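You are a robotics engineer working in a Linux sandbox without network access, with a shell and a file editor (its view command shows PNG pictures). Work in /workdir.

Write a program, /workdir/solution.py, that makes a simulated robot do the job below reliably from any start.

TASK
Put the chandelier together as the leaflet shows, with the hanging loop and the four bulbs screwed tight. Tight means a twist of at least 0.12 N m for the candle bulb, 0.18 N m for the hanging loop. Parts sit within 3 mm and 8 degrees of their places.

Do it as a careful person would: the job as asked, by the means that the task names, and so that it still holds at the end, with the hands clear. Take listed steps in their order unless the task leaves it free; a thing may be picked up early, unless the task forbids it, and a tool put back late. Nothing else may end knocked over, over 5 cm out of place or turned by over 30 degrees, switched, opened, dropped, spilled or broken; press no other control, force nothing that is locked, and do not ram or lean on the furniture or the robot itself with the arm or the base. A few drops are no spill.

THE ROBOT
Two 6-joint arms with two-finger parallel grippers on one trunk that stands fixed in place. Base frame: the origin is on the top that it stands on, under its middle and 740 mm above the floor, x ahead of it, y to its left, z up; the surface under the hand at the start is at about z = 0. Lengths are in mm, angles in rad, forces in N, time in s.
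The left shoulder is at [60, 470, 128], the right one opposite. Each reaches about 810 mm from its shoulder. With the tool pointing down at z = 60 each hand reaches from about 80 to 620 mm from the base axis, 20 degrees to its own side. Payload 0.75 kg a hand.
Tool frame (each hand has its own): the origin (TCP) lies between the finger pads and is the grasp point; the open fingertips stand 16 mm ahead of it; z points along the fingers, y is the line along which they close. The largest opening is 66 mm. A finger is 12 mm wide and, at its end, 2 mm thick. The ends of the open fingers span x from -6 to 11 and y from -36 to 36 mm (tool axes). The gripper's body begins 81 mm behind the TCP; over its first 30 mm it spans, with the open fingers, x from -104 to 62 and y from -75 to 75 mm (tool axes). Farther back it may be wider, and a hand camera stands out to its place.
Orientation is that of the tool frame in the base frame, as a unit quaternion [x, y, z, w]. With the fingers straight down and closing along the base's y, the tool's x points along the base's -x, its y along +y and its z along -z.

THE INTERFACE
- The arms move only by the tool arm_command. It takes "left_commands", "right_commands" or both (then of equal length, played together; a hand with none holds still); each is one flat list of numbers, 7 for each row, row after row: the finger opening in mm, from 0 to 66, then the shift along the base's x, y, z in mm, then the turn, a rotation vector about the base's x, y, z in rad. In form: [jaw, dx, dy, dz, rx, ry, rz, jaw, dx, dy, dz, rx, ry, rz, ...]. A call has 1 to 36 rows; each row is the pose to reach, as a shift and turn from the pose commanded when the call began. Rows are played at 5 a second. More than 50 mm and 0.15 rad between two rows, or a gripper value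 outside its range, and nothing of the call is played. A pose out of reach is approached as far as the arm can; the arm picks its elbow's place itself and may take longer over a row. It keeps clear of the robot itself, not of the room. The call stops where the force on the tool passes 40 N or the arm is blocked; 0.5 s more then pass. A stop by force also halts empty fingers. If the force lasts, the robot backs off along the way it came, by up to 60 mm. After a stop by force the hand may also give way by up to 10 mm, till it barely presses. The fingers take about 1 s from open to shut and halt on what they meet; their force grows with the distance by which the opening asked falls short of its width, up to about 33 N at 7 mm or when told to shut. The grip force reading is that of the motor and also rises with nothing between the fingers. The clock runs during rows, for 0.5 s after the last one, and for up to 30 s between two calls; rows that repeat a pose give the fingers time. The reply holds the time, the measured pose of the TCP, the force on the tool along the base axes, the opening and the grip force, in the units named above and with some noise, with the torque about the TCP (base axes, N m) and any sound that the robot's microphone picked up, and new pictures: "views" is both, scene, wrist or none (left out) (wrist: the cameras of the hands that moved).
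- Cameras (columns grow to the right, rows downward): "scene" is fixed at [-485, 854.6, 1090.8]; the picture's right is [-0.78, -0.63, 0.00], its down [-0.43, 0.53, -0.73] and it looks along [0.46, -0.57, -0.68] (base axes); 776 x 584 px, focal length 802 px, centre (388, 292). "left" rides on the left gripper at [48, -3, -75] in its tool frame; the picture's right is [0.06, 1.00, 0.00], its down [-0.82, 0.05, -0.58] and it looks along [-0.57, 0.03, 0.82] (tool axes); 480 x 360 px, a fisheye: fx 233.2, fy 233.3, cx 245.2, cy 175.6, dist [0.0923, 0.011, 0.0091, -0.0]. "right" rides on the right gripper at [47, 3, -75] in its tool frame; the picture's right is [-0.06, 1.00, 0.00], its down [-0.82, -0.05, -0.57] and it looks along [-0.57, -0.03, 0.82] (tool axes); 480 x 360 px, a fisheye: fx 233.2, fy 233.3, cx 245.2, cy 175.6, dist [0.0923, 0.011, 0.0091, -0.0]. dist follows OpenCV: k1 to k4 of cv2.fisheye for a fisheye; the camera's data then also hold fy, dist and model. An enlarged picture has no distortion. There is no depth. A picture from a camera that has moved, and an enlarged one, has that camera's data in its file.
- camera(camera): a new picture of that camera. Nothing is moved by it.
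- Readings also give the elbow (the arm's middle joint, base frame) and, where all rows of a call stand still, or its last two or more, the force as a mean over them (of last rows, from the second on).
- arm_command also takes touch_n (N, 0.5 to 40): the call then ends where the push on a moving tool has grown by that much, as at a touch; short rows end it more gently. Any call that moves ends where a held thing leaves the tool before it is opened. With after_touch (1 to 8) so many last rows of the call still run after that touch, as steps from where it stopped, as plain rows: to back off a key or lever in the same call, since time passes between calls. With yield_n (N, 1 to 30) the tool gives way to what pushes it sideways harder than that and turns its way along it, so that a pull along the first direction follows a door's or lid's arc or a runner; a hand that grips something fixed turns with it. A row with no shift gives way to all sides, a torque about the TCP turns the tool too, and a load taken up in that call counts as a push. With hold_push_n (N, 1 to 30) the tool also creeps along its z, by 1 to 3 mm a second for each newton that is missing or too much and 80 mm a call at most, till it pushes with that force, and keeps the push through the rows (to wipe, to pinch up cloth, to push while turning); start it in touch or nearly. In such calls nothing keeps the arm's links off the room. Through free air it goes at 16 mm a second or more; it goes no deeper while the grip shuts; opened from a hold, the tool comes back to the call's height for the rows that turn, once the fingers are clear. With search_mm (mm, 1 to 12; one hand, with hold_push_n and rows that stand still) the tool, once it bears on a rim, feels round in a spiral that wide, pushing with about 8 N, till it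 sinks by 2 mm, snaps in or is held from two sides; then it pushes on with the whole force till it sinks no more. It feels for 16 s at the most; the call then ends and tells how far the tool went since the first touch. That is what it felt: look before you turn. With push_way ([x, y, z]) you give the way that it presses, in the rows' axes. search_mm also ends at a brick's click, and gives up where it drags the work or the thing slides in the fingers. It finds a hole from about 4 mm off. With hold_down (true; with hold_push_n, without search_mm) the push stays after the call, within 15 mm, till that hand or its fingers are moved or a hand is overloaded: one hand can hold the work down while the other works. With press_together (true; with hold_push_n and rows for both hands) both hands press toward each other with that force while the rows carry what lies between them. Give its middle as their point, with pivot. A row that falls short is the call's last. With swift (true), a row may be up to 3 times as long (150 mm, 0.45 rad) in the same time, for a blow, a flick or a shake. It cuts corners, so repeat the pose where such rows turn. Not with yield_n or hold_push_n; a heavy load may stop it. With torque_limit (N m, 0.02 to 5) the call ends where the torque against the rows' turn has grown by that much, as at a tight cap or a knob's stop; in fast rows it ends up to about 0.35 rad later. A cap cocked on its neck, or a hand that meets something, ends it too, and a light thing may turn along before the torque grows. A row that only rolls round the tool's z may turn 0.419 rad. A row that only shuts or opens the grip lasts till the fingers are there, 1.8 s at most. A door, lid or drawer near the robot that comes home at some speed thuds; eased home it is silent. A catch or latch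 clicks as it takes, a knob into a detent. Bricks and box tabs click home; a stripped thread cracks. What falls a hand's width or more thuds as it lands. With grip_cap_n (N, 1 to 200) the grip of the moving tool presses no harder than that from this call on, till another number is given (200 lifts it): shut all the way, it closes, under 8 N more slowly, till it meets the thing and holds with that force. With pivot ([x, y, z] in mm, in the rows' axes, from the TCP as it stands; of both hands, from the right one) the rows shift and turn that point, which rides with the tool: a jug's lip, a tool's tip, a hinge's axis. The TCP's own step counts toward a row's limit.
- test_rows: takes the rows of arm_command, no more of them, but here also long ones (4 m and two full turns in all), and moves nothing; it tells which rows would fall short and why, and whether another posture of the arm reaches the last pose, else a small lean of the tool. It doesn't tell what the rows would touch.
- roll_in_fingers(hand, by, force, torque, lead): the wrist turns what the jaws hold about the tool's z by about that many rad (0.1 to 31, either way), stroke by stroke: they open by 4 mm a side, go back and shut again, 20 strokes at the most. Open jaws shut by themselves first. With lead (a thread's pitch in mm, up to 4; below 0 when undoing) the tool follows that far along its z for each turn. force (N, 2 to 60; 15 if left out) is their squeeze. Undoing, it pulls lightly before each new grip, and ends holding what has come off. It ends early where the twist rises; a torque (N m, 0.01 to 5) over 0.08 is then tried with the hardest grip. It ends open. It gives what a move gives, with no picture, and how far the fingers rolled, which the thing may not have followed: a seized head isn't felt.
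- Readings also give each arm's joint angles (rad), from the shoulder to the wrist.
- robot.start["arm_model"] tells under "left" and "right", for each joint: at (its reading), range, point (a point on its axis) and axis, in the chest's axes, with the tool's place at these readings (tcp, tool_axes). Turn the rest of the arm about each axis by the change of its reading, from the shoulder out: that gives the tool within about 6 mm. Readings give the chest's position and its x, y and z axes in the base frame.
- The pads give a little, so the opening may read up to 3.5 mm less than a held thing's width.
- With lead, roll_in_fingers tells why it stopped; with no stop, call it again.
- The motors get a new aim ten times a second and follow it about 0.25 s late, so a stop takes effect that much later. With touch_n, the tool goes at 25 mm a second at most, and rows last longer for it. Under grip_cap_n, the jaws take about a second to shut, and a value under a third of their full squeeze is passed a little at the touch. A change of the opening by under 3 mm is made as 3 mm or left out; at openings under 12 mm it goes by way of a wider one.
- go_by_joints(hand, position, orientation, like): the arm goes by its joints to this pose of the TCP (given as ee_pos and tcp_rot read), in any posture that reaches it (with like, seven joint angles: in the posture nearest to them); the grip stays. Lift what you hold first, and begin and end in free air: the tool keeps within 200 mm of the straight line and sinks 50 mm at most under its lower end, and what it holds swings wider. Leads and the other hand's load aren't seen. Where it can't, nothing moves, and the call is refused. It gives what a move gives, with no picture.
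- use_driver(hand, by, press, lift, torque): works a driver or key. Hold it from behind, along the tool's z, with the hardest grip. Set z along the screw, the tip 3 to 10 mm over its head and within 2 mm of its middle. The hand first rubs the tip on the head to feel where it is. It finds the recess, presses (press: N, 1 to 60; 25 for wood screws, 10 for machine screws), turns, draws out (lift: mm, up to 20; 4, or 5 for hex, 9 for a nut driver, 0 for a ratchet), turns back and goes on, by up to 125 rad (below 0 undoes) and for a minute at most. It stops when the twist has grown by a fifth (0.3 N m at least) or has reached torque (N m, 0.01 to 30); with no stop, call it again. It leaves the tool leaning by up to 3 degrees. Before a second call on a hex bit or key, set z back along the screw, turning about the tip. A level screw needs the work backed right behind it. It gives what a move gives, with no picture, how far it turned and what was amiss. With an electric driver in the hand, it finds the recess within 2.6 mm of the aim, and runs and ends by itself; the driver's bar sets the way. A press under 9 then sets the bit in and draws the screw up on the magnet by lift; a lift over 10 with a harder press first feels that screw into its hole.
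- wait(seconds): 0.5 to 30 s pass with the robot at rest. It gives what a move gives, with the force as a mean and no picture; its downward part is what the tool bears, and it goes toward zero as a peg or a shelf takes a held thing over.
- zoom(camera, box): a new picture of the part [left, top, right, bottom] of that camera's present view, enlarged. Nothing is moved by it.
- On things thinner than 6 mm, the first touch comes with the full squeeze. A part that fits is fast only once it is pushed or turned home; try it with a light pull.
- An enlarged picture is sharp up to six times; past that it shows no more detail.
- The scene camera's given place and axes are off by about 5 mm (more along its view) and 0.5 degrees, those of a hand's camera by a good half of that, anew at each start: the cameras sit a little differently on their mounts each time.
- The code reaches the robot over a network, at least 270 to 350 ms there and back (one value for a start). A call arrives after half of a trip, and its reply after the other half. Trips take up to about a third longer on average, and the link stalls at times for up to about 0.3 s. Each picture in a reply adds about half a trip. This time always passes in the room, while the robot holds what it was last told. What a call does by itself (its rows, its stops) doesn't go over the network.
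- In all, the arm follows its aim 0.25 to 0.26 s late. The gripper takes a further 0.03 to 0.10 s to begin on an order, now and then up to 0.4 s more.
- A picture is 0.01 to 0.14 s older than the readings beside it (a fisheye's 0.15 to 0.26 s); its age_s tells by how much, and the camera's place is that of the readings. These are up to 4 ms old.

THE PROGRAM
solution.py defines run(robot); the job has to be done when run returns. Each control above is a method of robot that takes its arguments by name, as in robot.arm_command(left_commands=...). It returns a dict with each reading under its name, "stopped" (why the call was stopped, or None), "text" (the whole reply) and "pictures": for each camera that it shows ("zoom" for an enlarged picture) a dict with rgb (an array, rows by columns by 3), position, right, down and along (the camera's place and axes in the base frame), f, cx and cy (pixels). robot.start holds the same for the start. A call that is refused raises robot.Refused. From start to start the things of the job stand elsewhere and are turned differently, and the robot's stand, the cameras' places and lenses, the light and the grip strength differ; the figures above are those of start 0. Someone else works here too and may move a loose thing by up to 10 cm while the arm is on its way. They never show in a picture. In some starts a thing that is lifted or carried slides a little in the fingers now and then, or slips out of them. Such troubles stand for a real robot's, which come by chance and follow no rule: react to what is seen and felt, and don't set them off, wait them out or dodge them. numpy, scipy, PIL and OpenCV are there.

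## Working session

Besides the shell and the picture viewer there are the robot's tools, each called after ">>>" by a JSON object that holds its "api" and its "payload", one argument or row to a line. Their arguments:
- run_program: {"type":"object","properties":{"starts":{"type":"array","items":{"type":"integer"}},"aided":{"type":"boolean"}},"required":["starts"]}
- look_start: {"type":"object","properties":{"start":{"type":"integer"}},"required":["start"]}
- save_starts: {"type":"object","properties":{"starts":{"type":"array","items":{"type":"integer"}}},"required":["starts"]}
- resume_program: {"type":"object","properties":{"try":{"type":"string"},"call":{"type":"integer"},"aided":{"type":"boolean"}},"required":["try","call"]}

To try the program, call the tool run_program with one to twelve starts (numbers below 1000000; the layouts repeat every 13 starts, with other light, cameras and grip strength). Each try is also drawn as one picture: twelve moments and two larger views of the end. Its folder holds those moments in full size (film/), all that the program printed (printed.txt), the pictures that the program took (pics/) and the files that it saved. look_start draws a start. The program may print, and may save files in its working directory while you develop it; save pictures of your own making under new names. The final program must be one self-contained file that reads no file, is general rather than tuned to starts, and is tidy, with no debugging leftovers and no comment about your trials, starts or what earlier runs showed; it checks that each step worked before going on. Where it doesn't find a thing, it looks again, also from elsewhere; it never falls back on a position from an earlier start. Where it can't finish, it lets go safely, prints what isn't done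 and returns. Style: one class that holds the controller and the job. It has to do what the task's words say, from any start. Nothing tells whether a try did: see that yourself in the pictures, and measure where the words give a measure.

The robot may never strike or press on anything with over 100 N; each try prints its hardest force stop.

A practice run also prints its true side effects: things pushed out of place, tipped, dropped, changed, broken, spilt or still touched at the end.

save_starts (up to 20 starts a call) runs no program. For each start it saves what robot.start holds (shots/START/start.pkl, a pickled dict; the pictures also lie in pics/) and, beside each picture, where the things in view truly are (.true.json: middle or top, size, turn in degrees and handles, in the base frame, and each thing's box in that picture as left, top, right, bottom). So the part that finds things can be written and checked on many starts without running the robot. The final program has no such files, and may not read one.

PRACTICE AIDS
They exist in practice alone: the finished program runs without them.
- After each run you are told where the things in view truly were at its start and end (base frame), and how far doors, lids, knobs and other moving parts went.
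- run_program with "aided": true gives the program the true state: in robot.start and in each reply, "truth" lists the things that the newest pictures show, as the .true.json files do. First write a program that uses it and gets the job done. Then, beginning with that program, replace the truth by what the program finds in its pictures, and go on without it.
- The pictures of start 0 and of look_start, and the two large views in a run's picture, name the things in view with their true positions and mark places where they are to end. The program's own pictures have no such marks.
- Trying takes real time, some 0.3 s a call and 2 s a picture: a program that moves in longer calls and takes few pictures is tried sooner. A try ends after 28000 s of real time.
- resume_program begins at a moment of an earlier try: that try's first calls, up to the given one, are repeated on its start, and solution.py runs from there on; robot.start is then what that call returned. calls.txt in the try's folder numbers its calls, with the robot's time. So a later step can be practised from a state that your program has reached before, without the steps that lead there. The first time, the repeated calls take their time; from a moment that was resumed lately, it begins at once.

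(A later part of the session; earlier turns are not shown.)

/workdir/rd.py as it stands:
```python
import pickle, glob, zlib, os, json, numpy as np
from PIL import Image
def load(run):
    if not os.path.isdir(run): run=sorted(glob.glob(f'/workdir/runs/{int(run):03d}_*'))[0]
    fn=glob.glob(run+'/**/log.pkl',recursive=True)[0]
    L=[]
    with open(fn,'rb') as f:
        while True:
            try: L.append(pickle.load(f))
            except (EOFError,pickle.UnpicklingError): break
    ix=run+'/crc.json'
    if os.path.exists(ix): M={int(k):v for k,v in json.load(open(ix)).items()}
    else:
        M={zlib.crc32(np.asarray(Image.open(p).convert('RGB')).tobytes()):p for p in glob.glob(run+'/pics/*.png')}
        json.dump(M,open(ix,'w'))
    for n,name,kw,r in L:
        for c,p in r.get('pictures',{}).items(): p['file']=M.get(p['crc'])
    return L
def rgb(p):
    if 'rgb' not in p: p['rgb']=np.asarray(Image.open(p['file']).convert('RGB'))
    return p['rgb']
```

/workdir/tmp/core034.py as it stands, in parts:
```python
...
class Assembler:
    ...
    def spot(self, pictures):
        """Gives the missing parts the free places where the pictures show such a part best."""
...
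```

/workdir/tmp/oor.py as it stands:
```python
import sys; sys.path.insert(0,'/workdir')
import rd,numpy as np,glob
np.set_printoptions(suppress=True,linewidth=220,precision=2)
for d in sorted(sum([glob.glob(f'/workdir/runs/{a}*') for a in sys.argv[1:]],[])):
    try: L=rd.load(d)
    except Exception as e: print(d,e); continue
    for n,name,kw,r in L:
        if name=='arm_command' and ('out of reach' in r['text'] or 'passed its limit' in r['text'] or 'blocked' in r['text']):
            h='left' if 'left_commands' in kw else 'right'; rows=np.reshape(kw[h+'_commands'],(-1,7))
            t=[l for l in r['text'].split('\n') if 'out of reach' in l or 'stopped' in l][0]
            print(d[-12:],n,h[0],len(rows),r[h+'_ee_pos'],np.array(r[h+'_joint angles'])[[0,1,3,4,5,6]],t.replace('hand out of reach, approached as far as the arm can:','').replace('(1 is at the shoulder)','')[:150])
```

>>> {"api": "run_program", "payload": {
  "starts": [158,159,160,161,162,163,164,165,166,167,168,169],
  "aided": true
}}

```text
start 158: the program ran to its end; ended at 3936 s after 1384 calls; force stops 0; side effects: none; picture: runs/037_start158/film.png
truly, at the start (base frame, mm): drip dish middle [14.0, 169.0, 9.0], turned -124.0 degrees; candle collar middle [303.0, 212.0, 8.0], turned -51.0 degrees; candle sleeve middle [286.0, -116.0, 25.0], turned -65.0 degrees; drip dish middle [-14.0, 275.0, 9.0], turned -93.0 degrees; candle collar middle [350.0, 281.0, 8.0], turned -86.0 degrees; candle sleeve middle [124.0, -105.0, 25.0], turned -102.0 degrees; drip dish middle [163.0, 186.0, 9.0], turned -89.0 degrees; candle collar middle [243.0, 243.0, 8.0], turned -61.0 degrees; candle sleeve middle [128.0, -327.0, 25.0], turned -80.0 degrees; drip dish middle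 [165.0, 297.0, 9.0], turned -62.0 degrees; candle collar middle [396.0, 404.0, 8.0], turned -113.0 degrees; candle sleeve middle [192.0, -284.0, 25.0], turned -81.0 degrees; center vase middle [18.0, -109.0, 34.0], turned -106.0 degrees; neck bead middle [76.0, -204.0, 14.0], turned -91.0 degrees; candle bulb middle [270.0, -166.0, 50.0], turned -90.0 degrees; candle bulb middle [270.0, -232.0, 50.0], turned -90.0 degrees
truly, at the end (base frame, mm): drip dish middle [273.0, 117.0, 51.0], turned -35.0 degrees; candle collar middle [92.0, -57.0, 53.0], turned -159.0 degrees; candle sleeve middle [268.0, -60.0, 86.0], turned -98.0 degrees; drip dish middle [92.0, -57.0, 51.0], turned 171.0 degrees; candle collar middle [97.0, 120.0, 53.0], turned -98.0 degrees; candle sleeve middle [92.0, -56.0, 86.0], turned 168.0 degrees; drip dish middle [97.0, 120.0, 51.0], turned -31.0 degrees; candle collar middle [269.0, -61.0, 53.0], turned -65.0 degrees; candle sleeve middle [96.0, 120.0, 86.0], turned 46.0 degrees; drip dish middle [269.0, -61.0, 51.0], turned -79.0 degrees; candle collar middle [272.0, 117.0, 53.0], turned -100.0 degrees; candle sleeve middle [273.0, 116.0, 86.0], turned 28.0 degrees; center vase middle [183.0, 30.0, 76.0], turned -97.0 degrees; neck bead middle [183.0, 30.0, 124.0], turned -106.0 degrees; candle bulb middle [92.0, -56.0, 142.0], turned -113.0 degrees; candle bulb middle [262.0, -216.0, 64.0], turned -90.0 degrees
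Setback: toppled.
Setback: toppled.
Setback: toppled.
Setback: dropped.
Setback: dropped.
Setback: the bulb is not where it was expected.
Giving up: no bulb is to be found.
Not done: bulb.

start 159: the program ran to its end; ended at 2458 s after 945 calls; force stops 0; side effects: none; picture: runs/037_start159/film.png
truly, at the start (base frame, mm): drip dish middle [48.0, 238.0, 9.0], turned -92.0 degrees; candle collar middle [288.0, 191.0, 8.0], turned -68.0 degrees; candle sleeve middle [169.0, -153.0, 25.0], turned -80.0 degrees; drip dish middle [82.0, 334.0, 9.0], turned -88.0 degrees; candle collar middle [275.0, 262.0, 8.0], turned -75.0 degrees; candle sleeve middle [210.0, -225.0, 25.0], turned -87.0 degrees; drip dish middle [201.0, 225.0, 9.0], turned -100.0 degrees; candle collar middle [325.0, 377.0, 8.0], turned -67.0 degrees; candle sleeve middle [131.0, -336.0, 25.0], turned -104.0 degrees; drip dish middle [195.0, 325.0, 9.0], turned -55.0 degrees; candle collar middle [260.0, 428.0, 8.0], turned -52.0 degrees; candle sleeve middle [207.0, -348.0, 25.0], turned -76.0 degrees; center vase middle [84.0, -137.0, 34.0], turned -111.0 degrees; neck bead middle [104.0, -246.0, 14.0], turned -103.0 degrees; candle bulb middle [270.0, -166.0, 50.0], turned -90.0 degrees; candle bulb middle [270.0, -232.0, 50.0], turned -90.0 degrees
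truly, at the end (base frame, mm): drip dish middle [280.0, 112.0, 51.0], turned 24.0 degrees; candle collar middle [269.0, -63.0, 53.0], turned -48.0 degrees; candle sleeve middle [281.0, 112.0, 86.0], turned -53.0 degrees; drip dish middle [268.0, -64.0, 51.0], turned 82.0 degrees; candle collar middle [105.0, 124.0, 53.0], turned -28.0 degrees; candle sleeve middle [105.0, 124.0, 86.0], turned -19.0 degrees; drip dish middle [104.0, 124.0, 51.0], turned -105.0 degrees; candle collar middle [281.0, 112.0, 53.0], turned -39.0 degrees; candle sleeve middle [93.0, -52.0, 86.0], turned -158.0 degrees; drip dish middle [92.0, -51.0, 51.0], turned -48.0 degrees; candle collar middle [92.0, -52.0, 53.0], turned -81.0 degrees; candle sleeve middle [269.0, -63.0, 86.0], turned -28.0 degrees; center vase middle [187.0, 31.0, 76.0], turned -170.0 degrees; neck bead middle [187.0, 30.0, 124.0], turned -36.0 degrees; candle bulb middle [269.0, -64.0, 142.0], turned -85.0 degrees; candle bulb middle [93.0, -52.0, 142.0], turned -154.0 degrees
Setback: the vase is not where it was expected.
The chandelier is put together.

start 160: the program ran to its end; ended at 1055 s after 404 calls; force stops 0; side effects: none; picture: runs/037_start160/film.png
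truly, at the start (base frame, mm): drip dish middle [56.0, 216.0, 9.0], turned -76.0 degrees; candle collar middle [274.0, 168.0, 8.0], turned -90.0 degrees; candle sleeve middle [79.0, -137.0, 25.0], turned -122.0 degrees; drip dish middle [81.0, 316.0, 9.0], turned -65.0 degrees; candle collar middle [270.0, 289.0, 8.0], turned -90.0 degrees; candle sleeve middle [260.0, -111.0, 25.0], turned -62.0 degrees; drip dish middle [183.0, 201.0, 9.0], turned -81.0 degrees; candle collar middle [285.0, 349.0, 8.0], turned -96.0 degrees; candle sleeve middle [73.0, -278.0, 25.0], turned -69.0 degrees; drip dish middle [203.0, 311.0, 9.0], turned -80.0 degrees; candle collar middle [312.0, 454.0, 8.0], turned -63.0 degrees; candle sleeve middle [178.0, -400.0, 25.0], turned -60.0 degrees; center vase middle [8.0, -121.0, 34.0], turned -119.0 degrees; neck bead middle [8.0, -273.0, 14.0], turned -72.0 degrees; candle bulb middle [270.0, -166.0, 50.0], turned -90.0 degrees; candle bulb middle [270.0, -232.0, 50.0], turned -90.0 degrees
truly, at the end (base frame, mm): 
Setback: toppled.
Setback: toppled.
Setback: the left arm was stopped: out of reach.
Setback: the left arm was stopped: out of reach.
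Setback: the left arm was stopped: out of reach.
Setback: the left arm was stopped: out of reach.
Giving up: the step for the dish keeps failing.
Setback: the left arm was stopped: out of reach.
Setback: the left arm was stopped: out of reach.
Setback: the left arm was stopped: out of reach.
Setback: the left arm was stopped: out of reach.
Setback: the left arm was stopped: out of reach.
Setback: the left arm was stopped: out of reach.
Setback: the left arm was stopped: out of reach.
Setback: the left arm was stopped: out of reach.
Not done: dish, dish, collar, collar, collar, collar, sleeve, sleeve, sleeve, sleeve, bulb, bulb, bulb, bulb.

start 161: the program ran to its end; ended at 4302 s after 1473 calls; force stops 0; side effects: none; picture: runs/037_start161/film.png
truly, at the start (base frame, mm): drip dish middle [58.0, 203.0, 9.0], turned -76.0 degrees; candle collar middle [241.0, 234.0, 8.0], turned -119.0 degrees; candle sleeve middle [200.0, -154.0, 25.0], turned -104.0 degrees; drip dish middle [42.0, 301.0, 9.0], turned -100.0 degrees; candle collar middle [288.0, 291.0, 8.0], turned -91.0 degrees; candle sleeve middle [201.0, -256.0, 25.0], turned -87.0 degrees; drip dish middle [141.0, 189.0, 9.0], turned -101.0 degrees; candle collar middle [218.0, 328.0, 8.0], turned -81.0 degrees; candle sleeve middle [90.0, -242.0, 25.0], turned -101.0 degrees; drip dish middle [154.0, 350.0, 9.0], turned -85.0 degrees; candle collar middle [263.0, 411.0, 8.0], turned -60.0 degrees; candle sleeve middle [157.0, -256.0, 25.0], turned -92.0 degrees; center vase middle [34.0, -149.0, 34.0], turned -62.0 degrees; neck bead middle [107.0, -126.0, 14.0], turned -90.0 degrees; candle bulb middle [270.0, -166.0, 50.0], turned -90.0 degrees; candle bulb middle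 [270.0, -232.0, 50.0], turned -90.0 degrees
truly, at the end (base frame, mm): drip dish middle [277.0, 110.0, 51.0], turned -29.0 degrees; candle collar middle [278.0, 111.0, 53.0], turned 0.0 degrees; candle sleeve middle [277.0, 110.0, 86.0], turned -96.0 degrees; drip dish middle [90.0, -53.0, 51.0], turned -55.0 degrees; candle collar middle [101.0, 122.0, 53.0], turned -126.0 degrees; candle sleeve middle [90.0, -54.0, 86.0], turned -83.0 degrees; drip dish middle [100.0, 122.0, 51.0], turned -53.0 degrees; candle collar middle [266.0, -65.0, 53.0], turned 76.0 degrees; candle sleeve middle [102.0, 122.0, 86.0], turned -35.0 degrees; drip dish middle [266.0, -66.0, 51.0], turned -100.0 degrees; candle collar middle [89.0, -54.0, 53.0], turned -83.0 degrees; candle sleeve middle [265.0, -65.0, 86.0], turned 54.0 degrees; center vase middle [184.0, 28.0, 76.0], turned -34.0 degrees; neck bead middle [184.0, 29.0, 124.0], turned -124.0 degrees; candle bulb middle [90.0, -54.0, 142.0], turned -139.0 degrees; candle bulb middle [273.0, -219.0, 64.0], turned -90.0 degrees
Setback: the loop is not where it was expected.
Setback: toppled.
Setback: toppled.
Setback: toppled.
Setback: dropped.
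Setback: the bulb is not where it was expected.
Giving up: no bulb is to be found.
Not done: bulb.

start 162: the program ran to its end; ended at 559 s after 236 calls; force stops 0; side effects: chand sleeve3 is still touched; picture: runs/037_start162/film.png
truly, at the start (base frame, mm): drip dish middle [-1.0, 152.0, 9.0], turned -95.0 degrees; candle collar middle [222.0, 189.0, 8.0], turned -94.0 degrees; candle sleeve middle [228.0, -110.0, 25.0], turned -87.0 degrees; drip dish middle [45.0, 309.0, 9.0], turned -79.0 degrees; candle collar middle [290.0, 205.0, 8.0], turned -59.0 degrees; candle sleeve middle [108.0, -238.0, 25.0], turned -87.0 degrees; drip dish middle [151.0, 181.0, 9.0], turned -84.0 degrees; candle collar middle [204.0, 298.0, 8.0], turned -90.0 degrees; candle sleeve middle [180.0, -301.0, 25.0], turned -106.0 degrees; drip dish middle [189.0, 369.0, 9.0], turned -100.0 degrees; candle collar middle [268.0, 330.0, 8.0], turned -81.0 degrees; candle sleeve middle [94.0, -333.0, 25.0], turned -26.0 degrees; center vase middle [81.0, -160.0, 34.0], turned -75.0 degrees; neck bead middle [73.0, -290.0, 14.0], turned -127.0 degrees; candle bulb middle [270.0, -166.0, 50.0], turned -90.0 degrees; candle bulb middle [270.0, -232.0, 50.0], turned -90.0 degrees
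truly, at the end (base frame, mm): drip dish middle [-1.0, 152.0, 9.0], turned -95.0 degrees; candle collar middle [222.0, 189.0, 8.0], turned -94.0 degrees; candle sleeve middle [228.0, -110.0, 25.0], turned -87.0 degrees; drip dish middle [45.0, 309.0, 9.0], turned -79.0 degrees; candle collar middle [290.0, 205.0, 8.0], turned -59.0 degrees; candle sleeve middle [131.0, -294.0, 12.0], turned 24.0 degrees; drip dish middle [151.0, 181.0, 9.0], turned -84.0 degrees; candle collar middle [204.0, 298.0, 8.0], turned -90.0 degrees; candle sleeve middle [180.0, -301.0, 25.0], turned -106.0 degrees; drip dish middle [189.0, 369.0, 9.0], turned -100.0 degrees; candle collar middle [268.0, 330.0, 8.0], turned -81.0 degrees; candle sleeve middle [79.0, -315.0, 69.0], turned -25.0 degrees; center vase middle [186.0, 30.0, 76.0], turned -8.0 degrees; neck bead middle [185.0, 29.0, 124.0], turned 5.0 degrees; candle bulb middle [270.0, -166.0, 50.0], turned -90.0 degrees; candle bulb middle [270.0, -232.0, 50.0], turned -90.0 degrees
Setback: the vase has slipped out of the fingers.
~~~~~~~~~~^^^^^^
  File "/workdir/devfull.py", line 122, in fetch
    super().fetch(seat)
    ~~~~~~~~~~~~~^^^^^^
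  File "/workdir/core.py", line 1694, in fetch
    return self.deliver(plan.arm, target)
           ~~~~~~~~~~~~^^^^^^^^^^^^^^^^^^
  File "solution.py", line 27, in deliver
    super().deliver(arm,seat)
    ~~~~~~~~~~~~~~~^^^^^^^^^^
  File "/workdir/core.py", line 1702, in deliver
    wanted = part.kind == seat.kind and seat.part is None
                                        ^^^^^^^^^
AttributeError: 'types.SimpleNamespace' object has no attribute 'part'. Did you mean: 'parent'?

start 163: the program ran to its end; ended at 4261 s after 1501 calls; force stops 0; side effects: none; picture: runs/037_start163/film.png
truly, at the start (base frame, mm): drip dish middle [19.0, 218.0, 9.0], turned -80.0 degrees; candle collar middle [306.0, 172.0, 8.0], turned -81.0 degrees; candle sleeve middle [124.0, -172.0, 25.0], turned -76.0 degrees; drip dish middle [14.0, 326.0, 9.0], turned -69.0 degrees; candle collar middle [243.0, 278.0, 8.0], turned -60.0 degrees; candle sleeve middle [187.0, -106.0, 25.0], turned -102.0 degrees; drip dish middle [137.0, 228.0, 9.0], turned -84.0 degrees; candle collar middle [314.0, 349.0, 8.0], turned -116.0 degrees; candle sleeve middle [105.0, -242.0, 25.0], turned -89.0 degrees; drip dish middle [166.0, 347.0, 9.0], turned -89.0 degrees; candle collar middle [190.0, 432.0, 8.0], turned -128.0 degrees; candle sleeve middle [189.0, -355.0, 25.0], turned -118.0 degrees; center vase middle [60.0, -166.0, 34.0], turned -86.0 degrees; neck bead middle [11.0, -246.0, 14.0], turned -59.0 degrees; candle bulb middle [270.0, -166.0, 50.0], turned -90.0 degrees; candle bulb middle [270.0, -232.0, 50.0], turned -90.0 degrees
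truly, at the end (base frame, mm): drip dish middle [280.0, 109.0, 51.0], turned 36.0 degrees; candle collar middle [263.0, -67.0, 53.0], turned 11.0 degrees; candle sleeve middle [104.0, 126.0, 86.0], turned -68.0 degrees; drip dish middle [264.0, -66.0, 51.0], turned 123.0 degrees; candle collar middle [104.0, 127.0, 53.0], turned -34.0 degrees; candle sleeve middle [280.0, 109.0, 86.0], turned -95.0 degrees; drip dish middle [104.0, 127.0, 51.0], turned 132.0 degrees; candle collar middle [281.0, 109.0, 53.0], turned -101.0 degrees; candle sleeve middle [264.0, -66.0, 86.0], turned -93.0 degrees; drip dish middle [87.0, -50.0, 51.0], turned -50.0 degrees; candle collar middle [88.0, -49.0, 53.0], turned -102.0 degrees; candle sleeve middle [88.0, -49.0, 86.0], turned 89.0 degrees; center vase middle [185.0, 29.0, 76.0], turned -21.0 degrees; neck bead middle [184.0, 29.0, 124.0], turned -43.0 degrees; candle bulb middle [88.0, -50.0, 142.0], turned -113.0 degrees; candle bulb middle [347.0, -213.0, 17.0], turned 173.0 degrees
Setback: toppled.
Setback: toppled.
Setback: toppled.
Setback: toppled.
Setback: toppled.
Setback: the bulb is not where it was expected.
Setback: the bulb is not where it was expected.
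Setback: the bulb is not where it was expected.
Setback: the bulb is not where it was expected.
Setback: the bulb is not where it was expected.
Setback: the bulb is not where it was expected.
Setback: the bulb is not where it was expected.
Setback: the bulb is not where it was expected.
Setback: the bulb is not where it was expected.
Setback: the bulb is not where it was expected.
Giving up: the step for the bulb keeps failing.
Not done: bulb.

start 164: the program ran to its end; ended at 4030 s after 1437 calls; force stops 0; side effects: none; picture: runs/037_start164/film.png
truly, at the start (base frame, mm): drip dish middle [6.0, 201.0, 9.0], turned -75.0 degrees; candle collar middle [351.0, 186.0, 8.0], turned -59.0 degrees; candle sleeve middle [254.0, -114.0, 25.0], turned -70.0 degrees; drip dish middle [72.0, 305.0, 9.0], turned -95.0 degrees; candle collar middle [265.0, 249.0, 8.0], turned -85.0 degrees; candle sleeve middle [125.0, -143.0, 25.0], turned -86.0 degrees; drip dish middle [138.0, 218.0, 9.0], turned -70.0 degrees; candle collar middle [366.0, 289.0, 8.0], turned -94.0 degrees; candle sleeve middle [209.0, -254.0, 25.0], turned -73.0 degrees; drip dish middle [187.0, 310.0, 9.0], turned -93.0 degrees; candle collar middle [351.0, 422.0, 8.0], turned -106.0 degrees; candle sleeve middle [122.0, -333.0, 25.0], turned -111.0 degrees; center vase middle [2.0, -98.0, 34.0], turned -85.0 degrees; neck bead middle [109.0, -242.0, 14.0], turned -86.0 degrees; candle bulb middle [270.0, -166.0, 50.0], turned -90.0 degrees; candle bulb middle [270.0, -232.0, 50.0], turned -90.0 degrees
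truly, at the end (base frame, mm): drip dish middle [283.0, 111.0, 51.0], turned 29.0 degrees; candle collar middle [267.0, -65.0, 53.0], turned -67.0 degrees; candle sleeve middle [91.0, -49.0, 86.0], turned -156.0 degrees; drip dish middle [91.0, -49.0, 51.0], turned 51.0 degrees; candle collar middle [91.0, -49.0, 53.0], turned 178.0 degrees; candle sleeve middle [282.0, 111.0, 86.0], turned -131.0 degrees; drip dish middle [106.0, 127.0, 51.0], turned -36.0 degrees; candle collar middle [283.0, 111.0, 53.0], turned -61.0 degrees; candle sleeve middle [106.0, 126.0, 86.0], turned -20.0 degrees; drip dish middle [266.0, -64.0, 51.0], turned -139.0 degrees; candle collar middle [106.0, 127.0, 53.0], turned -117.0 degrees; candle sleeve middle [266.0, -65.0, 86.0], turned 133.0 degrees; center vase middle [187.0, 31.0, 76.0], turned -154.0 degrees; neck bead middle [187.0, 32.0, 124.0], turned 53.0 degrees; candle bulb middle [91.0, -49.0, 142.0], turned -177.0 degrees; candle bulb middle [267.0, -65.0, 142.0], turned -90.0 degrees
Setback: toppled.
Setback: toppled.
Setback: the collar is not where it was expected.
Setback: dropped.
Setback: dropped.
Setback: the bulb is not where it was expected.
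Setback: the bulb is not where it was expected.
Setback: the bulb is not where it was expected.
Setback: the bulb is not where it was expected.
Setback: the bulb is not where it was expected.
The chandelier is put together.

start 165: the program ran to its end; ended at 2617 s after 1035 calls; force stops 0; side effects: none; picture: runs/037_start165/film.png
truly, at the start (base frame, mm): drip dish middle [10.0, 116.0, 9.0], turned -95.0 degrees; candle collar middle [250.0, 192.0, 8.0], turned -120.0 degrees; candle sleeve middle [133.0, -180.0, 25.0], turned -72.0 degrees; drip dish middle [45.0, 327.0, 9.0], turned -71.0 degrees; candle collar middle [232.0, 300.0, 8.0], turned -80.0 degrees; candle sleeve middle [155.0, -129.0, 25.0], turned -120.0 degrees; drip dish middle [123.0, 192.0, 9.0], turned -105.0 degrees; candle collar middle [337.0, 317.0, 8.0], turned -98.0 degrees; candle sleeve middle [116.0, -274.0, 25.0], turned -107.0 degrees; drip dish middle [152.0, 304.0, 9.0], turned -83.0 degrees; candle collar middle [184.0, 447.0, 8.0], turned -100.0 degrees; candle sleeve middle [217.0, -344.0, 25.0], turned -106.0 degrees; center vase middle [64.0, -161.0, 34.0], turned -111.0 degrees; neck bead middle [42.0, -281.0, 14.0], turned -113.0 degrees; candle bulb middle [270.0, -166.0, 50.0], turned -90.0 degrees; candle bulb middle [270.0, -232.0, 50.0], turned -90.0 degrees
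truly, at the end (base frame, mm): drip dish middle [106.0, 125.0, 51.0], turned -89.0 degrees; candle collar middle [87.0, -51.0, 53.0], turned 133.0 degrees; candle sleeve middle [282.0, 108.0, 86.0], turned -47.0 degrees; drip dish middle [265.0, -67.0, 51.0], turned 104.0 degrees; candle collar middle [105.0, 126.0, 53.0], turned -49.0 degrees; candle sleeve middle [106.0, 125.0, 86.0], turned -159.0 degrees; drip dish middle [282.0, 108.0, 51.0], turned -22.0 degrees; candle collar middle [282.0, 108.0, 53.0], turned -67.0 degrees; candle sleeve middle [88.0, -51.0, 86.0], turned -174.0 degrees; drip dish middle [89.0, -51.0, 51.0], turned -58.0 degrees; candle collar middle [264.0, -67.0, 53.0], turned 12.0 degrees; candle sleeve middle [264.0, -68.0, 86.0], turned -50.0 degrees; center vase middle [184.0, 28.0, 76.0], turned -61.0 degrees; neck bead middle [184.0, 28.0, 124.0], turned -49.0 degrees; candle bulb middle [264.0, -68.0, 142.0], turned -99.0 degrees; candle bulb middle [88.0, -51.0, 142.0], turned -149.0 degrees
Setback: the loop has slipped out of the fingers.
The chandelier is put together.

start 166: the program ran to its end; ended at 3522 s after 1284 calls; force stops 0; side effects: none; picture: runs/037_start166/film.png
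truly, at the start (base frame, mm): drip dish middle [45.0, 194.0, 9.0], turned -121.0 degrees; candle collar middle [298.0, 184.0, 8.0], turned -111.0 degrees; candle sleeve middle [215.0, -147.0, 25.0], turned -90.0 degrees; drip dish middle [77.0, 281.0, 9.0], turned -84.0 degrees; candle collar middle [365.0, 278.0, 8.0], turned -89.0 degrees; candle sleeve middle [169.0, -142.0, 25.0], turned -59.0 degrees; drip dish middle [171.0, 214.0, 9.0], turned -88.0 degrees; candle collar middle [263.0, 278.0, 8.0], turned -96.0 degrees; candle sleeve middle [203.0, -211.0, 25.0], turned -78.0 degrees; drip dish middle [171.0, 368.0, 9.0], turned -62.0 degrees; candle collar middle [246.0, 369.0, 8.0], turned -67.0 degrees; candle sleeve middle [130.0, -284.0, 25.0], turned -126.0 degrees; center vase middle [100.0, -149.0, 34.0], turned -83.0 degrees; neck bead middle [73.0, -218.0, 14.0], turned -71.0 degrees; candle bulb middle [270.0, -166.0, 50.0], turned -90.0 degrees; candle bulb middle [270.0, -232.0, 50.0], turned -90.0 degrees
truly, at the end (base frame, mm): drip dish middle [106.0, 127.0, 51.0], turned -57.0 degrees; candle collar middle [264.0, -69.0, 53.0], turned -84.0 degrees; candle sleeve middle [263.0, -68.0, 86.0], turned -33.0 degrees; drip dish middle [264.0, -68.0, 51.0], turned 39.0 degrees; candle collar middle [282.0, 107.0, 53.0], turned 30.0 degrees; candle sleeve middle [106.0, 126.0, 86.0], turned -23.0 degrees; drip dish middle [282.0, 107.0, 51.0], turned 9.0 degrees; candle collar middle [106.0, 126.0, 53.0], turned -60.0 degrees; candle sleeve middle [88.0, -49.0, 86.0], turned -72.0 degrees; drip dish middle [88.0, -48.0, 51.0], turned -29.0 degrees; candle collar middle [87.0, -50.0, 53.0], turned 60.0 degrees; candle sleeve middle [282.0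, 107.0, 86.0], turned -19.0 degrees; center vase middle [186.0, 29.0, 76.0], turned -60.0 degrees; neck bead middle [186.0, 29.0, 124.0], turned -46.0 degrees; candle bulb middle [264.0, -68.0, 142.0], turned 97.0 degrees; candle bulb middle [88.0, -49.0, 142.0], turned -101.0 degrees
Setback: toppled.
Setback: toppled.
Setback: the dish has slipped out of the fingers.
Setback: toppled.
Setback: dropped.
Setback: toppled.
The chandelier is put together.

start 167: the program ran to its end; ended at 1387 s after 506 calls; force stops 0; side effects: chand dish0 on the floor; picture: runs/037_start167/film.png
truly, at the start (base frame, mm): drip dish middle [8.0, 234.0, 9.0], turned -76.0 degrees; candle collar middle [350.0, 135.0, 8.0], turned -83.0 degrees; candle sleeve middle [217.0, -167.0, 25.0], turned -78.0 degrees; drip dish middle [11.0, 323.0, 9.0], turned -83.0 degrees; candle collar middle [207.0, 340.0, 8.0], turned -87.0 degrees; candle sleeve middle [192.0, -105.0, 25.0], turned -81.0 degrees; drip dish middle [181.0, 224.0, 9.0], turned -61.0 degrees; candle collar middle [269.0, 299.0, 8.0], turned -60.0 degrees; candle sleeve middle [185.0, -307.0, 25.0], turned -64.0 degrees; drip dish middle [138.0, 342.0, 9.0], turned -82.0 degrees; candle collar middle [345.0, 341.0, 8.0], turned -66.0 degrees; candle sleeve middle [199.0, -392.0, 25.0], turned -78.0 degrees; center vase middle [54.0, -170.0, 34.0], turned -103.0 degrees; neck bead middle [114.0, -249.0, 14.0], turned -119.0 degrees; candle bulb middle [270.0, -166.0, 50.0], turned -90.0 degrees; candle bulb middle [270.0, -232.0, 50.0], turned -90.0 degrees
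truly, at the end (base frame, mm): drip dish middle [-163.0, 225.0, -731.0], turned -98.0 degrees; candle collar middle [350.0, 135.0, 8.0], turned -83.0 degrees; candle sleeve middle [217.0, -167.0, 25.0], turned -78.0 degrees; drip dish middle [96.0, 119.0, 51.0], turned 177.0 degrees; candle collar middle [207.0, 340.0, 8.0], turned -87.0 degrees; candle sleeve middle [192.0, -105.0, 25.0], turned -81.0 degrees; drip dish middle [273.0, 117.0, 51.0], turned 39.0 degrees; candle collar middle [269.0, 299.0, 8.0], turned -60.0 degrees; candle sleeve middle [185.0, -307.0, 25.0], turned -64.0 degrees; drip dish middle [96.0, -57.0, 51.0], turned -30.0 degrees; candle collar middle [345.0, 341.0, 8.0], turned -66.0 degrees; candle sleeve middle [199.0, -392.0, 25.0], turned -78.0 degrees; center vase middle [185.0, 30.0, 76.0], turned -142.0 degrees; neck bead middle [185.0, 30.0, 124.0], turned -49.0 degrees; candle bulb middle [270.0, -166.0, 50.0], turned -90.0 degrees; candle bulb middle [270.0, -232.0, 50.0], turned -90.0 degrees
Setback: the right arm was stopped: out of reach.
Setback: toppled.
Giving up: no dish is to be found.
Not done: dish, collar, collar, collar, collar, sleeve, sleeve, sleeve, sleeve, bulb, bulb, bulb, bulb.

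start 168: the program ran to its end; ended at 2534 s after 984 calls; force stops 0; side effects: none; picture: runs/037_start168/film.png
truly, at the start (base frame, mm): drip dish middle [70.0, 188.0, 9.0], turned -98.0 degrees; candle collar middle [305.0, 234.0, 8.0], turned -97.0 degrees; candle sleeve middle [159.0, -122.0, 25.0], turned -96.0 degrees; drip dish middle [66.0, 321.0, 9.0], turned -118.0 degrees; candle collar middle [294.0, 297.0, 8.0], turned -86.0 degrees; candle sleeve middle [221.0, -256.0, 25.0], turned -90.0 degrees; drip dish middle [188.0, 215.0, 9.0], turned -86.0 degrees; candle collar middle [261.0, 363.0, 8.0], turned -101.0 degrees; candle sleeve middle [163.0, -214.0, 25.0], turned -55.0 degrees; drip dish middle [160.0, 337.0, 9.0], turned -117.0 degrees; candle collar middle [313.0, 366.0, 8.0], turned -87.0 degrees; candle sleeve middle [197.0, -364.0, 25.0], turned -53.0 degrees; center vase middle [92.0, -128.0, 34.0], turned -112.0 degrees; neck bead middle [131.0, -266.0, 14.0], turned -90.0 degrees; candle bulb middle [270.0, -166.0, 50.0], turned -90.0 degrees; candle bulb middle [270.0, -232.0, 50.0], turned -90.0 degrees
truly, at the end (base frame, mm): drip dish middle [103.0, 125.0, 51.0], turned -96.0 degrees; candle collar middle [278.0, 106.0, 53.0], turned -27.0 degrees; candle sleeve middle [279.0, 106.0, 86.0], turned -23.0 degrees; drip dish middle [259.0, -69.0, 51.0], turned 61.0 degrees; candle collar middle [102.0, 125.0, 53.0], turned -20.0 degrees; candle sleeve middle [260.0, -69.0, 86.0], turned -56.0 degrees; drip dish middle [279.0, 106.0, 51.0], turned 17.0 degrees; candle collar middle [260.0, -70.0, 53.0], turned -51.0 degrees; candle sleeve middle [103.0, 125.0, 86.0], turned -2.0 degrees;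 drip dish middle [84.0, -49.0, 51.0], turned -76.0 degrees; candle collar middle [84.0, -50.0, 53.0], turned 138.0 degrees; candle sleeve middle [84.0, -50.0, 86.0], turned -48.0 degrees; center vase middle [182.0, 29.0, 76.0], turned -88.0 degrees; neck bead middle [182.0, 29.0, 124.0], turned -101.0 degrees; candle bulb middle [260.0, -69.0, 142.0], turned -101.0 degrees; candle bulb middle [84.0, -50.0, 142.0], turned -153.0 degrees
Setback: the dish is not where it was expected.
The chandelier is put together.

start 169: the program ran to its end; ended at 3805 s after 1362 calls; force stops 0; side effects: none; picture: runs/037_start169/film.png
truly, at the start (base frame, mm): drip dish middle [6.0, 237.0, 9.0], turned -91.0 degrees; candle collar middle [268.0, 233.0, 8.0], turned -97.0 degrees; candle sleeve middle [184.0, -143.0, 25.0], turned -89.0 degrees; drip dish middle [91.0, 329.0, 9.0], turned -71.0 degrees; candle collar middle [361.0, 284.0, 8.0], turned -70.0 degrees; candle sleeve middle [199.0, -206.0, 25.0], turned -102.0 degrees; drip dish middle [190.0, 251.0, 9.0], turned -89.0 degrees; candle collar middle [294.0, 308.0, 8.0], turned -88.0 degrees; candle sleeve middle [214.0, -276.0, 25.0], turned -71.0 degrees; drip dish middle [111.0, 226.0, 9.0], turned -100.0 degrees; candle collar middle [323.0, 437.0, 8.0], turned -75.0 degrees; candle sleeve middle [177.0, -390.0, 25.0], turned -122.0 degrees; center vase middle [106.0, -148.0, 34.0], turned -65.0 degrees; neck bead middle [131.0, -305.0, 14.0], turned -86.0 degrees; candle bulb middle [270.0, -166.0, 50.0], turned -90.0 degrees; candle bulb middle [270.0, -232.0, 50.0], turned -90.0 degrees
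truly, at the end (base frame, mm): drip dish middle [282.0, 108.0, 51.0], turned 49.0 degrees; candle collar middle [262.0, -68.0, 53.0], turned -35.0 degrees; candle sleeve middle [282.0, 107.0, 86.0], turned -75.0 degrees; drip dish middle [87.0, -48.0, 51.0], turned 11.0 degrees; candle collar middle [87.0, -48.0, 53.0], turned -137.0 degrees; candle sleeve middle [107.0, 128.0, 86.0], turned -38.0 degrees; drip dish middle [107.0, 127.0, 51.0], turned -107.0 degrees; candle collar middle [107.0, 127.0, 53.0], turned -105.0 degrees; candle sleeve middle [87.0, -47.0, 86.0], turned 83.0 degrees; drip dish middle [262.0, -69.0, 51.0], turned -10.0 degrees; candle collar middle [283.0, 107.0, 53.0], turned -64.0 degrees; candle sleeve middle [262.0, -68.0, 86.0], turned -146.0 degrees; center vase middle [184.0, 30.0, 76.0], turned -40.0 degrees; neck bead middle [184.0, 30.0, 124.0], turned 106.0 degrees; candle bulb middle [86.0, -48.0, 142.0], turned -111.0 degrees; candle bulb middle [262.0, -68.0, 142.0], turned 97.0 degrees
Setback: toppled.
Setback: toppled.
Setback: toppled.
Setback: the right arm was stopped: out of reach.
Setback: toppled.
Setback: the right arm was stopped: out of reach.
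Setback: the right arm was stopped: out of reach.
Setback: the right arm was stopped: out of reach.
Setback: the right arm was stopped: out of reach.
The chandelier is put together.
```

```bash
cd /workdir && cp tmp/core034.py solution.py
grep -v "  pic \|settle\|wind\|stroke" runs/037_start162/dev.txt | cut -c1-220 | sed -n 1,75p
```

```text
[0] FAULTS {}
[0]   park left
[1]   park right
[18]   park left
[35]   park right
[36]  search []
[36]  searched, missing []
[36] SURVEY frame [187.5  30. ] -0.7 leaflet [346. 158.] [('bulb', [270.0, -368.0]), ('bulb', [270.0, -234.0]), ('bulb', [266.0, -302.0]), ('bulb', [270.0, -168.0]), ('vase', [82.0, -158.0]), ('dish', [194.0, 370.0]), ('
[36] STEP 0 vase t 111.7 cpu 27
[37]  pick vase right [  82. -158.] lean 0.3 hd 100 cost 0.35
[40]    look True vase at [ -15.2 -102.4    0.3] tilt [-0.1  0.1]  frame [187.5  30.5] -0.5 F [0.9, 0.8, 0.4]
[44]    look True vase at [ -15.1 -102.6    0.4] tilt [-0.1  0.1]  frame [187.5  30.1] -0.6 F [-1.2, -1.9, 0.6]
[46]   STOPPED stopped in row 8 (right hand): the held thing left the tool; the commanded pose is now the measured one
[46] SETBACK in complete : the vase has slipped out of the fingers
[46]  recover
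[47]   lose vase [  83.3 -159.1   24.7] tilt 0.00
[49]  inspect
[49]   park right
[56]   park left
[63]  INSPECTED 6 frame:1.78 todo 19
[63]    places 
[63]  search ['vase']
[69]   examine vase [   6.1 -241.9   35.4] axis [ 8.2 -4.7 -3.2]
[74]   examined (array([  33.7, -258.4,   24.2]), 'tilt 1.85 hd -40') up 0.13 lying 86 62 56 48 50
[74]  searched, missing []
[74] STEP 0 vase t 252.3 cpu 42
[75]  pick vase right [   8.5 -237.6] lean 0.3 hd 140 cost 30.63
[79]    look True vase at [ -86.4 -180.1   33.3] tilt [ 42.8 -34.8]  frame [186.9  29.4] -0.7 F [-0.9, 2.4, -2.1]
[83]    look True vase at [ -86.4 -180.3   33.4] tilt [ 42.9 -34.8]  frame [186.9  29.4] -0.7 F [0.5, -0.9, -2.2]
[85]  picked held [2.  0.  9.5] lean -1.54 w 55.2 f 22.9
[85]  set down vase
[85]  lay down vase held -1.54
[89]   lose vase [ 368.5 -159.7   38.6] tilt 1.89
[90]  search ['vase']
[96]   examine vase [ 365.9 -158.1   35.4] axis [ 4.7 -8.2 -3.2]
[100]   examined (array([ 382.4, -184.7,   23.9]), 'tilt 1.85 hd -61') up 0.00 lying 86 73 89 57 80
[100]  searched, missing []
[100] STEP 0 vase t 332.1 cpu 53
[101]  pick vase right [ 366.5 -156.2] lean 1.1 hd 119 cost 24.78
[105]    look True vase at [ 94.9 -95.   33.4] tilt [ 27.6 -47.7]  frame [187.   29.4] -0.7 F [-0.2, -0.5, 1.0]
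[109]    look True vase at [ 95.4 -95.9  33.6] tilt [ 27.6 -47.9]  frame [187.   29.4] -0.7 F [-2.4, -1.9, 0.8]
[114]  picked held [1.3 0.  9.6] lean -0.75 w 55.2 f 22.6
[114]  set down vase
[118]   let go at [ 1.2 -1.5  2.2] table
[120]    look True vase at [107.3 -78.9  -0.7] tilt [-0.4  0.1]  frame [186.7  29.5] -0.7 F [-0.5, 0.3, -1.3]
[120] STEP 0 vase t 388.1 cpu 55
[121]  pick vase right [ 380.4 -140.1] lean 0.3 hd 40 cost 0.37
[124]    look True vase at [107.8 -79.1  -0.3] tilt [-0.3  0.5]  frame [186.5  29.7] -0.7 F [0.6, 0.6, 0.0]
[130]    look True vase at [108.1 -78.6  -0.4] tilt [-0.3  0.4]  frame [186.5  29.8] -0.7 F [2.6, 4.5, -2.0]
[132]  picked held [ 1.4  0.  10.6] lean 0.29 w 55.2 f 21.9
[135]   watch True left [-175.7  148.2  114.8]
[137]     load seen 0.69 searched
[137]    look True vase at [  1.    0.9 169.9] tilt [-0.5 -2.1] held [ 1.8  0.3 10.1] lean 0.25 w 55.2 f 22.2 frame [187.  29.] -0.6 F [0.0, 0.8, -2.3]
[140]     load seen 0.60 searched
[140]    look True vase at [  0.3  -0.4 157.4] tilt [-0.3  0.1] held [ 1.8  0.4 10. ] lean 0.25 w 55.2 f 22.5 frame [186.9  29.2] -0.6 F [-0.3, -1.1, -2.4]
[143]     load seen 0.69 searched
[143]    look True vase at [ -0.2  -0.1 143.8] tilt [0.1 2.2] held [ 1.7  0.3 10.2] lean 0.26 w 55.2 f 22.2 frame [186.7  29.7] -0.6 F [1.3, 9.8, 2.1]
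[143]   entered
[145]   let go at [0.  1.4 1.5] 
[148]    look True vase at [ 0.6  0.4 41.7] tilt [0.1 0.1]  frame [186.6  29.6] -0.6 F [0.2, 1.3, 1.8]
[148] STEP 1 bead t 454.6 cpu 64
[149]  pick bead right [  72.2 -291.9] lean -0.2 hd 90 cost 1.32
[152]    look True bead at [ -22.6 -234.3   -0. ] tilt [-0.1  0.1]  frame [186.6  29.7] -0.6 F [-0.3, 0.4, -3.1]
[158]    look True bead at [ -22.7 -234.3   -0.1] tilt [-0.1  0. ]  frame [186.6  29.7] -0.6 F [-0.3, 3.2, -4.0]
[161]  picked held [2. 0. 7.] lean -0.20 w 32.6 f 22.4
[165]   watch True left [-141.9  180.4  118.5]
[167]     load seen 0.81 
[167]    look True bead at [  3.5   2.8 170.6] tilt [-0.2 -0.2] held [ 2.4 -0.2  6.8] lean -0.20 w 32.6 f 22.7 frame [186.9  29. ] -0.6 F [0.2, -1.0, -2.8]
[171]     load seen 0.71 
[171]    look True bead at [ -0.   -0.1 155.2] tilt [0.1 0.5] held [ 2.3 -0.2  6.8] lean -0.20 w 32.6 f 22.3 frame [186.9  29. ] -0.6 F [1.1, 5.7, -0.1]
[175]     load seen 0.78 
[175]    look True bead at [ -0.7  -0.5 143.2] tilt [0.1 1.8] held [ 2.4 -0.2  6.6] lean -0.19 w 32.6 f 22.9 frame [186.9  29. ] -0.6 F [-0.1, -0.2, -0.8]
[175]   entered
[177]   let go at [ 0.4 -1.2  2.1] 
[180]    look True bead at [  0.2  -0.6 109.8] tilt [ 0.4 -0.2]  frame [186.8  28.9] -0.6 F [-1.2, -1.1, -0.9]
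```

```bash
cd /workdir && python3 tmp/oor.py 037_start160 | cut -c1-260 | head -8; python3 tmp/oor.py 037_start167 | cut -c1-260; python3 tmp/oor.py 037_start169 | cut -c1-260; grep -v "  pic \|settle\|wind\|stroke" runs/037_start160/dev.txt | cut -c1-200 | tail -52 | head -26
```

```text
037_start160 367 l 36 [-42.1, 80.9, 137.5] [ 2.1   0.65  1.22 -0.65  2.05  2.22] left  row 8 (row 8: the arm would meet the robot's body; short by 5.0 mm and 0.035 rad)
037_start160 368 l 12 [-42.1, 81.1, 137.4] [ 2.1   0.65  1.22 -0.65  2.05  2.22] left  row 1 (row 1: the arm would meet the robot's body; short by 7.0 mm and 0.052 rad)
037_start160 371 l 31 [-101.3, 28.9, 168.7] [ 2.17  0.78  0.78 -0.71  2.09  2.03] left  row 4 (row 4: the arm would meet the robot's body; short by 8.0 mm and 0.035 rad)
037_start160 375 l 31 [-136.1, -3.1, 212.6] [ 2.21  0.77  0.6  -0.73  1.97  1.97] left  row 4 (row 4: the arm would meet the robot's body; short by 6.0 mm and 0.017 rad)
037_start160 378 l 31 [-135.8, -1.4, 214.2] [ 2.21  0.76  0.61 -0.73  1.97  1.98] left  row 4 (row 4: the arm would meet the robot's body; short by 6.0 mm and 0.035 rad)
037_start160 379 l 8 [-135.5, -1.4, 214.5] [ 2.21  0.76  0.61 -0.73  1.97  1.97] left  row 1 (row 1: the arm would meet the robot's body; short by 6.0 mm and 0.017 rad)
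037_start160 381 l 32 [-135.6, -1.5, 215.3] [ 2.21  0.76  0.6  -0.73  1.97  1.97] left  row 2 (row 2: the arm would meet the robot's body; short by 5.0 mm and 0.0 rad)
037_start160 384 l 32 [-134.6, -1.5, 220.0] [ 2.21  0.76  0.6  -0.74  1.97  1.97] left  row 1 (row 1: the arm would meet the robot's body; short by 5.0 mm and 0.0 rad)
037_start167 110 r 4 [120.8, -337.3, 23.8] [ 1.11 -0.44  2.75  0.03  0.85  0.16] right  row 1 (row 1: the arm would meet the robot's body; short by 4.0 mm and 0.0 rad)
037_start167 111 r 5 [120.6, -337.5, 23.5] [ 1.11 -0.44  2.75  0.03  0.85  0.16] right  row 1 (row 1: the arm would meet the robot's body; short by 7.0 mm and 0.017 rad)
037_start169 784 r 4 [181.8, -383.7, 42.4] [ 0.68 -0.55  2.73 -0.06  0.91 -0.21] right  row 1 (row 1: the arm would meet the robot's body; short by 7.0 mm and 0.017 rad)
037_start169 1099 r 33 [79.7, -38.2, 151.4] [ 1.55  0.25  1.5  -0.07  1.36 -1.36] right  row 26 (row 26: the arm would meet the robot's body; short by 0.0 mm and 0.087 rad)
037_start169 1132 r 33 [79.5, -36.6, 149.2] [ 1.55  0.26  1.5  -0.07  1.36 -1.11] right  row 24 (row 24: the arm would meet the robot's body; short by 0.0 mm and 0.07 rad)
037_start169 1162 r 33 [80.2, -35.2, 148.8] [ 1.55  0.25  1.5  -0.07  1.35 -1.07] right  row 24 (row 24: the arm would meet the robot's body; short by 0.0 mm and 0.105 rad)
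037_start169 1190 r 36 [78.0, -35.8, 150.1] [ 1.56  0.25  1.51 -0.06  1.35 -1.47] right  row 5 (row 5: the arm would meet the robot's body; short by 0.0 mm and 0.087 rad)
037_start169 1198 r 36 [78.1, -35.6, 147.5] [ 1.56  0.26  1.5  -0.06  1.35 -1.47] right  row 5 (row 5: the arm would meet the robot's body; short by 0.0 mm and 0.087 rad)
037_start169 1208 r 36 [76.3, -34.7, 149.0] [ 1.56  0.25  1.5  -0.06  1.35 -1.54] right  row 5 (row 5: the arm would meet the robot's body; short by 0.0 mm and 0.157 rad)
037_start169 1215 r 36 [75.4, -34.2, 149.1] [ 1.56  0.26  1.5  -0.05  1.35 -1.52] right  row 5 (row 5: the arm would meet the robot's body; short by 0.0 mm and 0.122 rad)
037_start169 1225 r 34 [77.1, -33.7, 144.4] [ 1.55  0.26  1.51 -0.04  1.34 -1.07] right  row 25 (row 25: the arm would meet the robot's body; short by 1.0 mm and 0.122 rad)
037_start169 1256 r 36 [77.4, -36.7, 146.2] [ 1.56  0.25  1.52 -0.06  1.33 -1.52] right  row 5 (row 5: the arm would meet the robot's body; short by 0.0 mm and 0.122 rad)
[334]     load seen 0.76 
[334]    look True dish at [ -0.4   2.5 132.3] tilt [-0.5  0.2] held [3.7 0.1 7.3] lean 0.13 w 54.2 f 21.4 frame [187.3  30.8] -0.3 F [-0.1, 1.3, -2.6]
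[337]     load seen 0.70 
[337]    look True dish at [ -0.4  -0.4 119.8] tilt [-0.   0.1] held [3.7 0.1 7.3] lean 0.13 w 54.2 f 21.8 frame [187.2  30.8] -0.3 F [0.4, 0.2, -1.6]
[340]     load seen 0.74 
[340]    look True dish at [  0.6  -0.2 105.8] tilt [-0.3 -2.4] held [3.7 0.1 7.3] lean 0.12 w 54.2 f 22.3 frame [187.3  30.3] -0.2 F [0.1, 1.0, -1.0]
[340]   entered
[342]   let go at [ 1.6 -0.6  1.9] 
[345]    look True dish at [ 0.4  0.4 42.3] tilt [-0.2  0.2]  frame [187.5  30.4] -0.3 F [0.6, -0.8, -1.5]
[345] STEP 5 dish t 932.2 cpu 73
[345] FAULT topple
[346]  pick dish left [209.8 310.4] lean -0.6 hd 320 cost 0.16
[349]    look True dish at [-67.7 191.1  -0.2] tilt [-0.1  0. ]  frame [187.6  30.5] -0.3 F [-1.6, 2.1, -0.8]
[353]    look True dish at [-67.5 191.   -0.2] tilt [-0.1  0. ]  frame [187.6  30.5] -0.3 F [-2.0, 3.2, 0.0]
[356]  picked held [1.9 0.  7.3] lean -0.60 w 55.0 f 22.1
[360] TOPPLE dish at [209.8 303.1  68.1] tilt 2.05
[361]   lose dish [224.7 311.   69.4] tilt 2.04
[362] SETBACK in complete : toppled
[362]  recover
[365]  inspect
[365]   park right
[368] SETBACK in recover : the left arm was stopped: out of reach
[368]  recover
[370]  inspect
[370]   park right
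[372] SETBACK in recover : the left arm was stopped: out of reach
```

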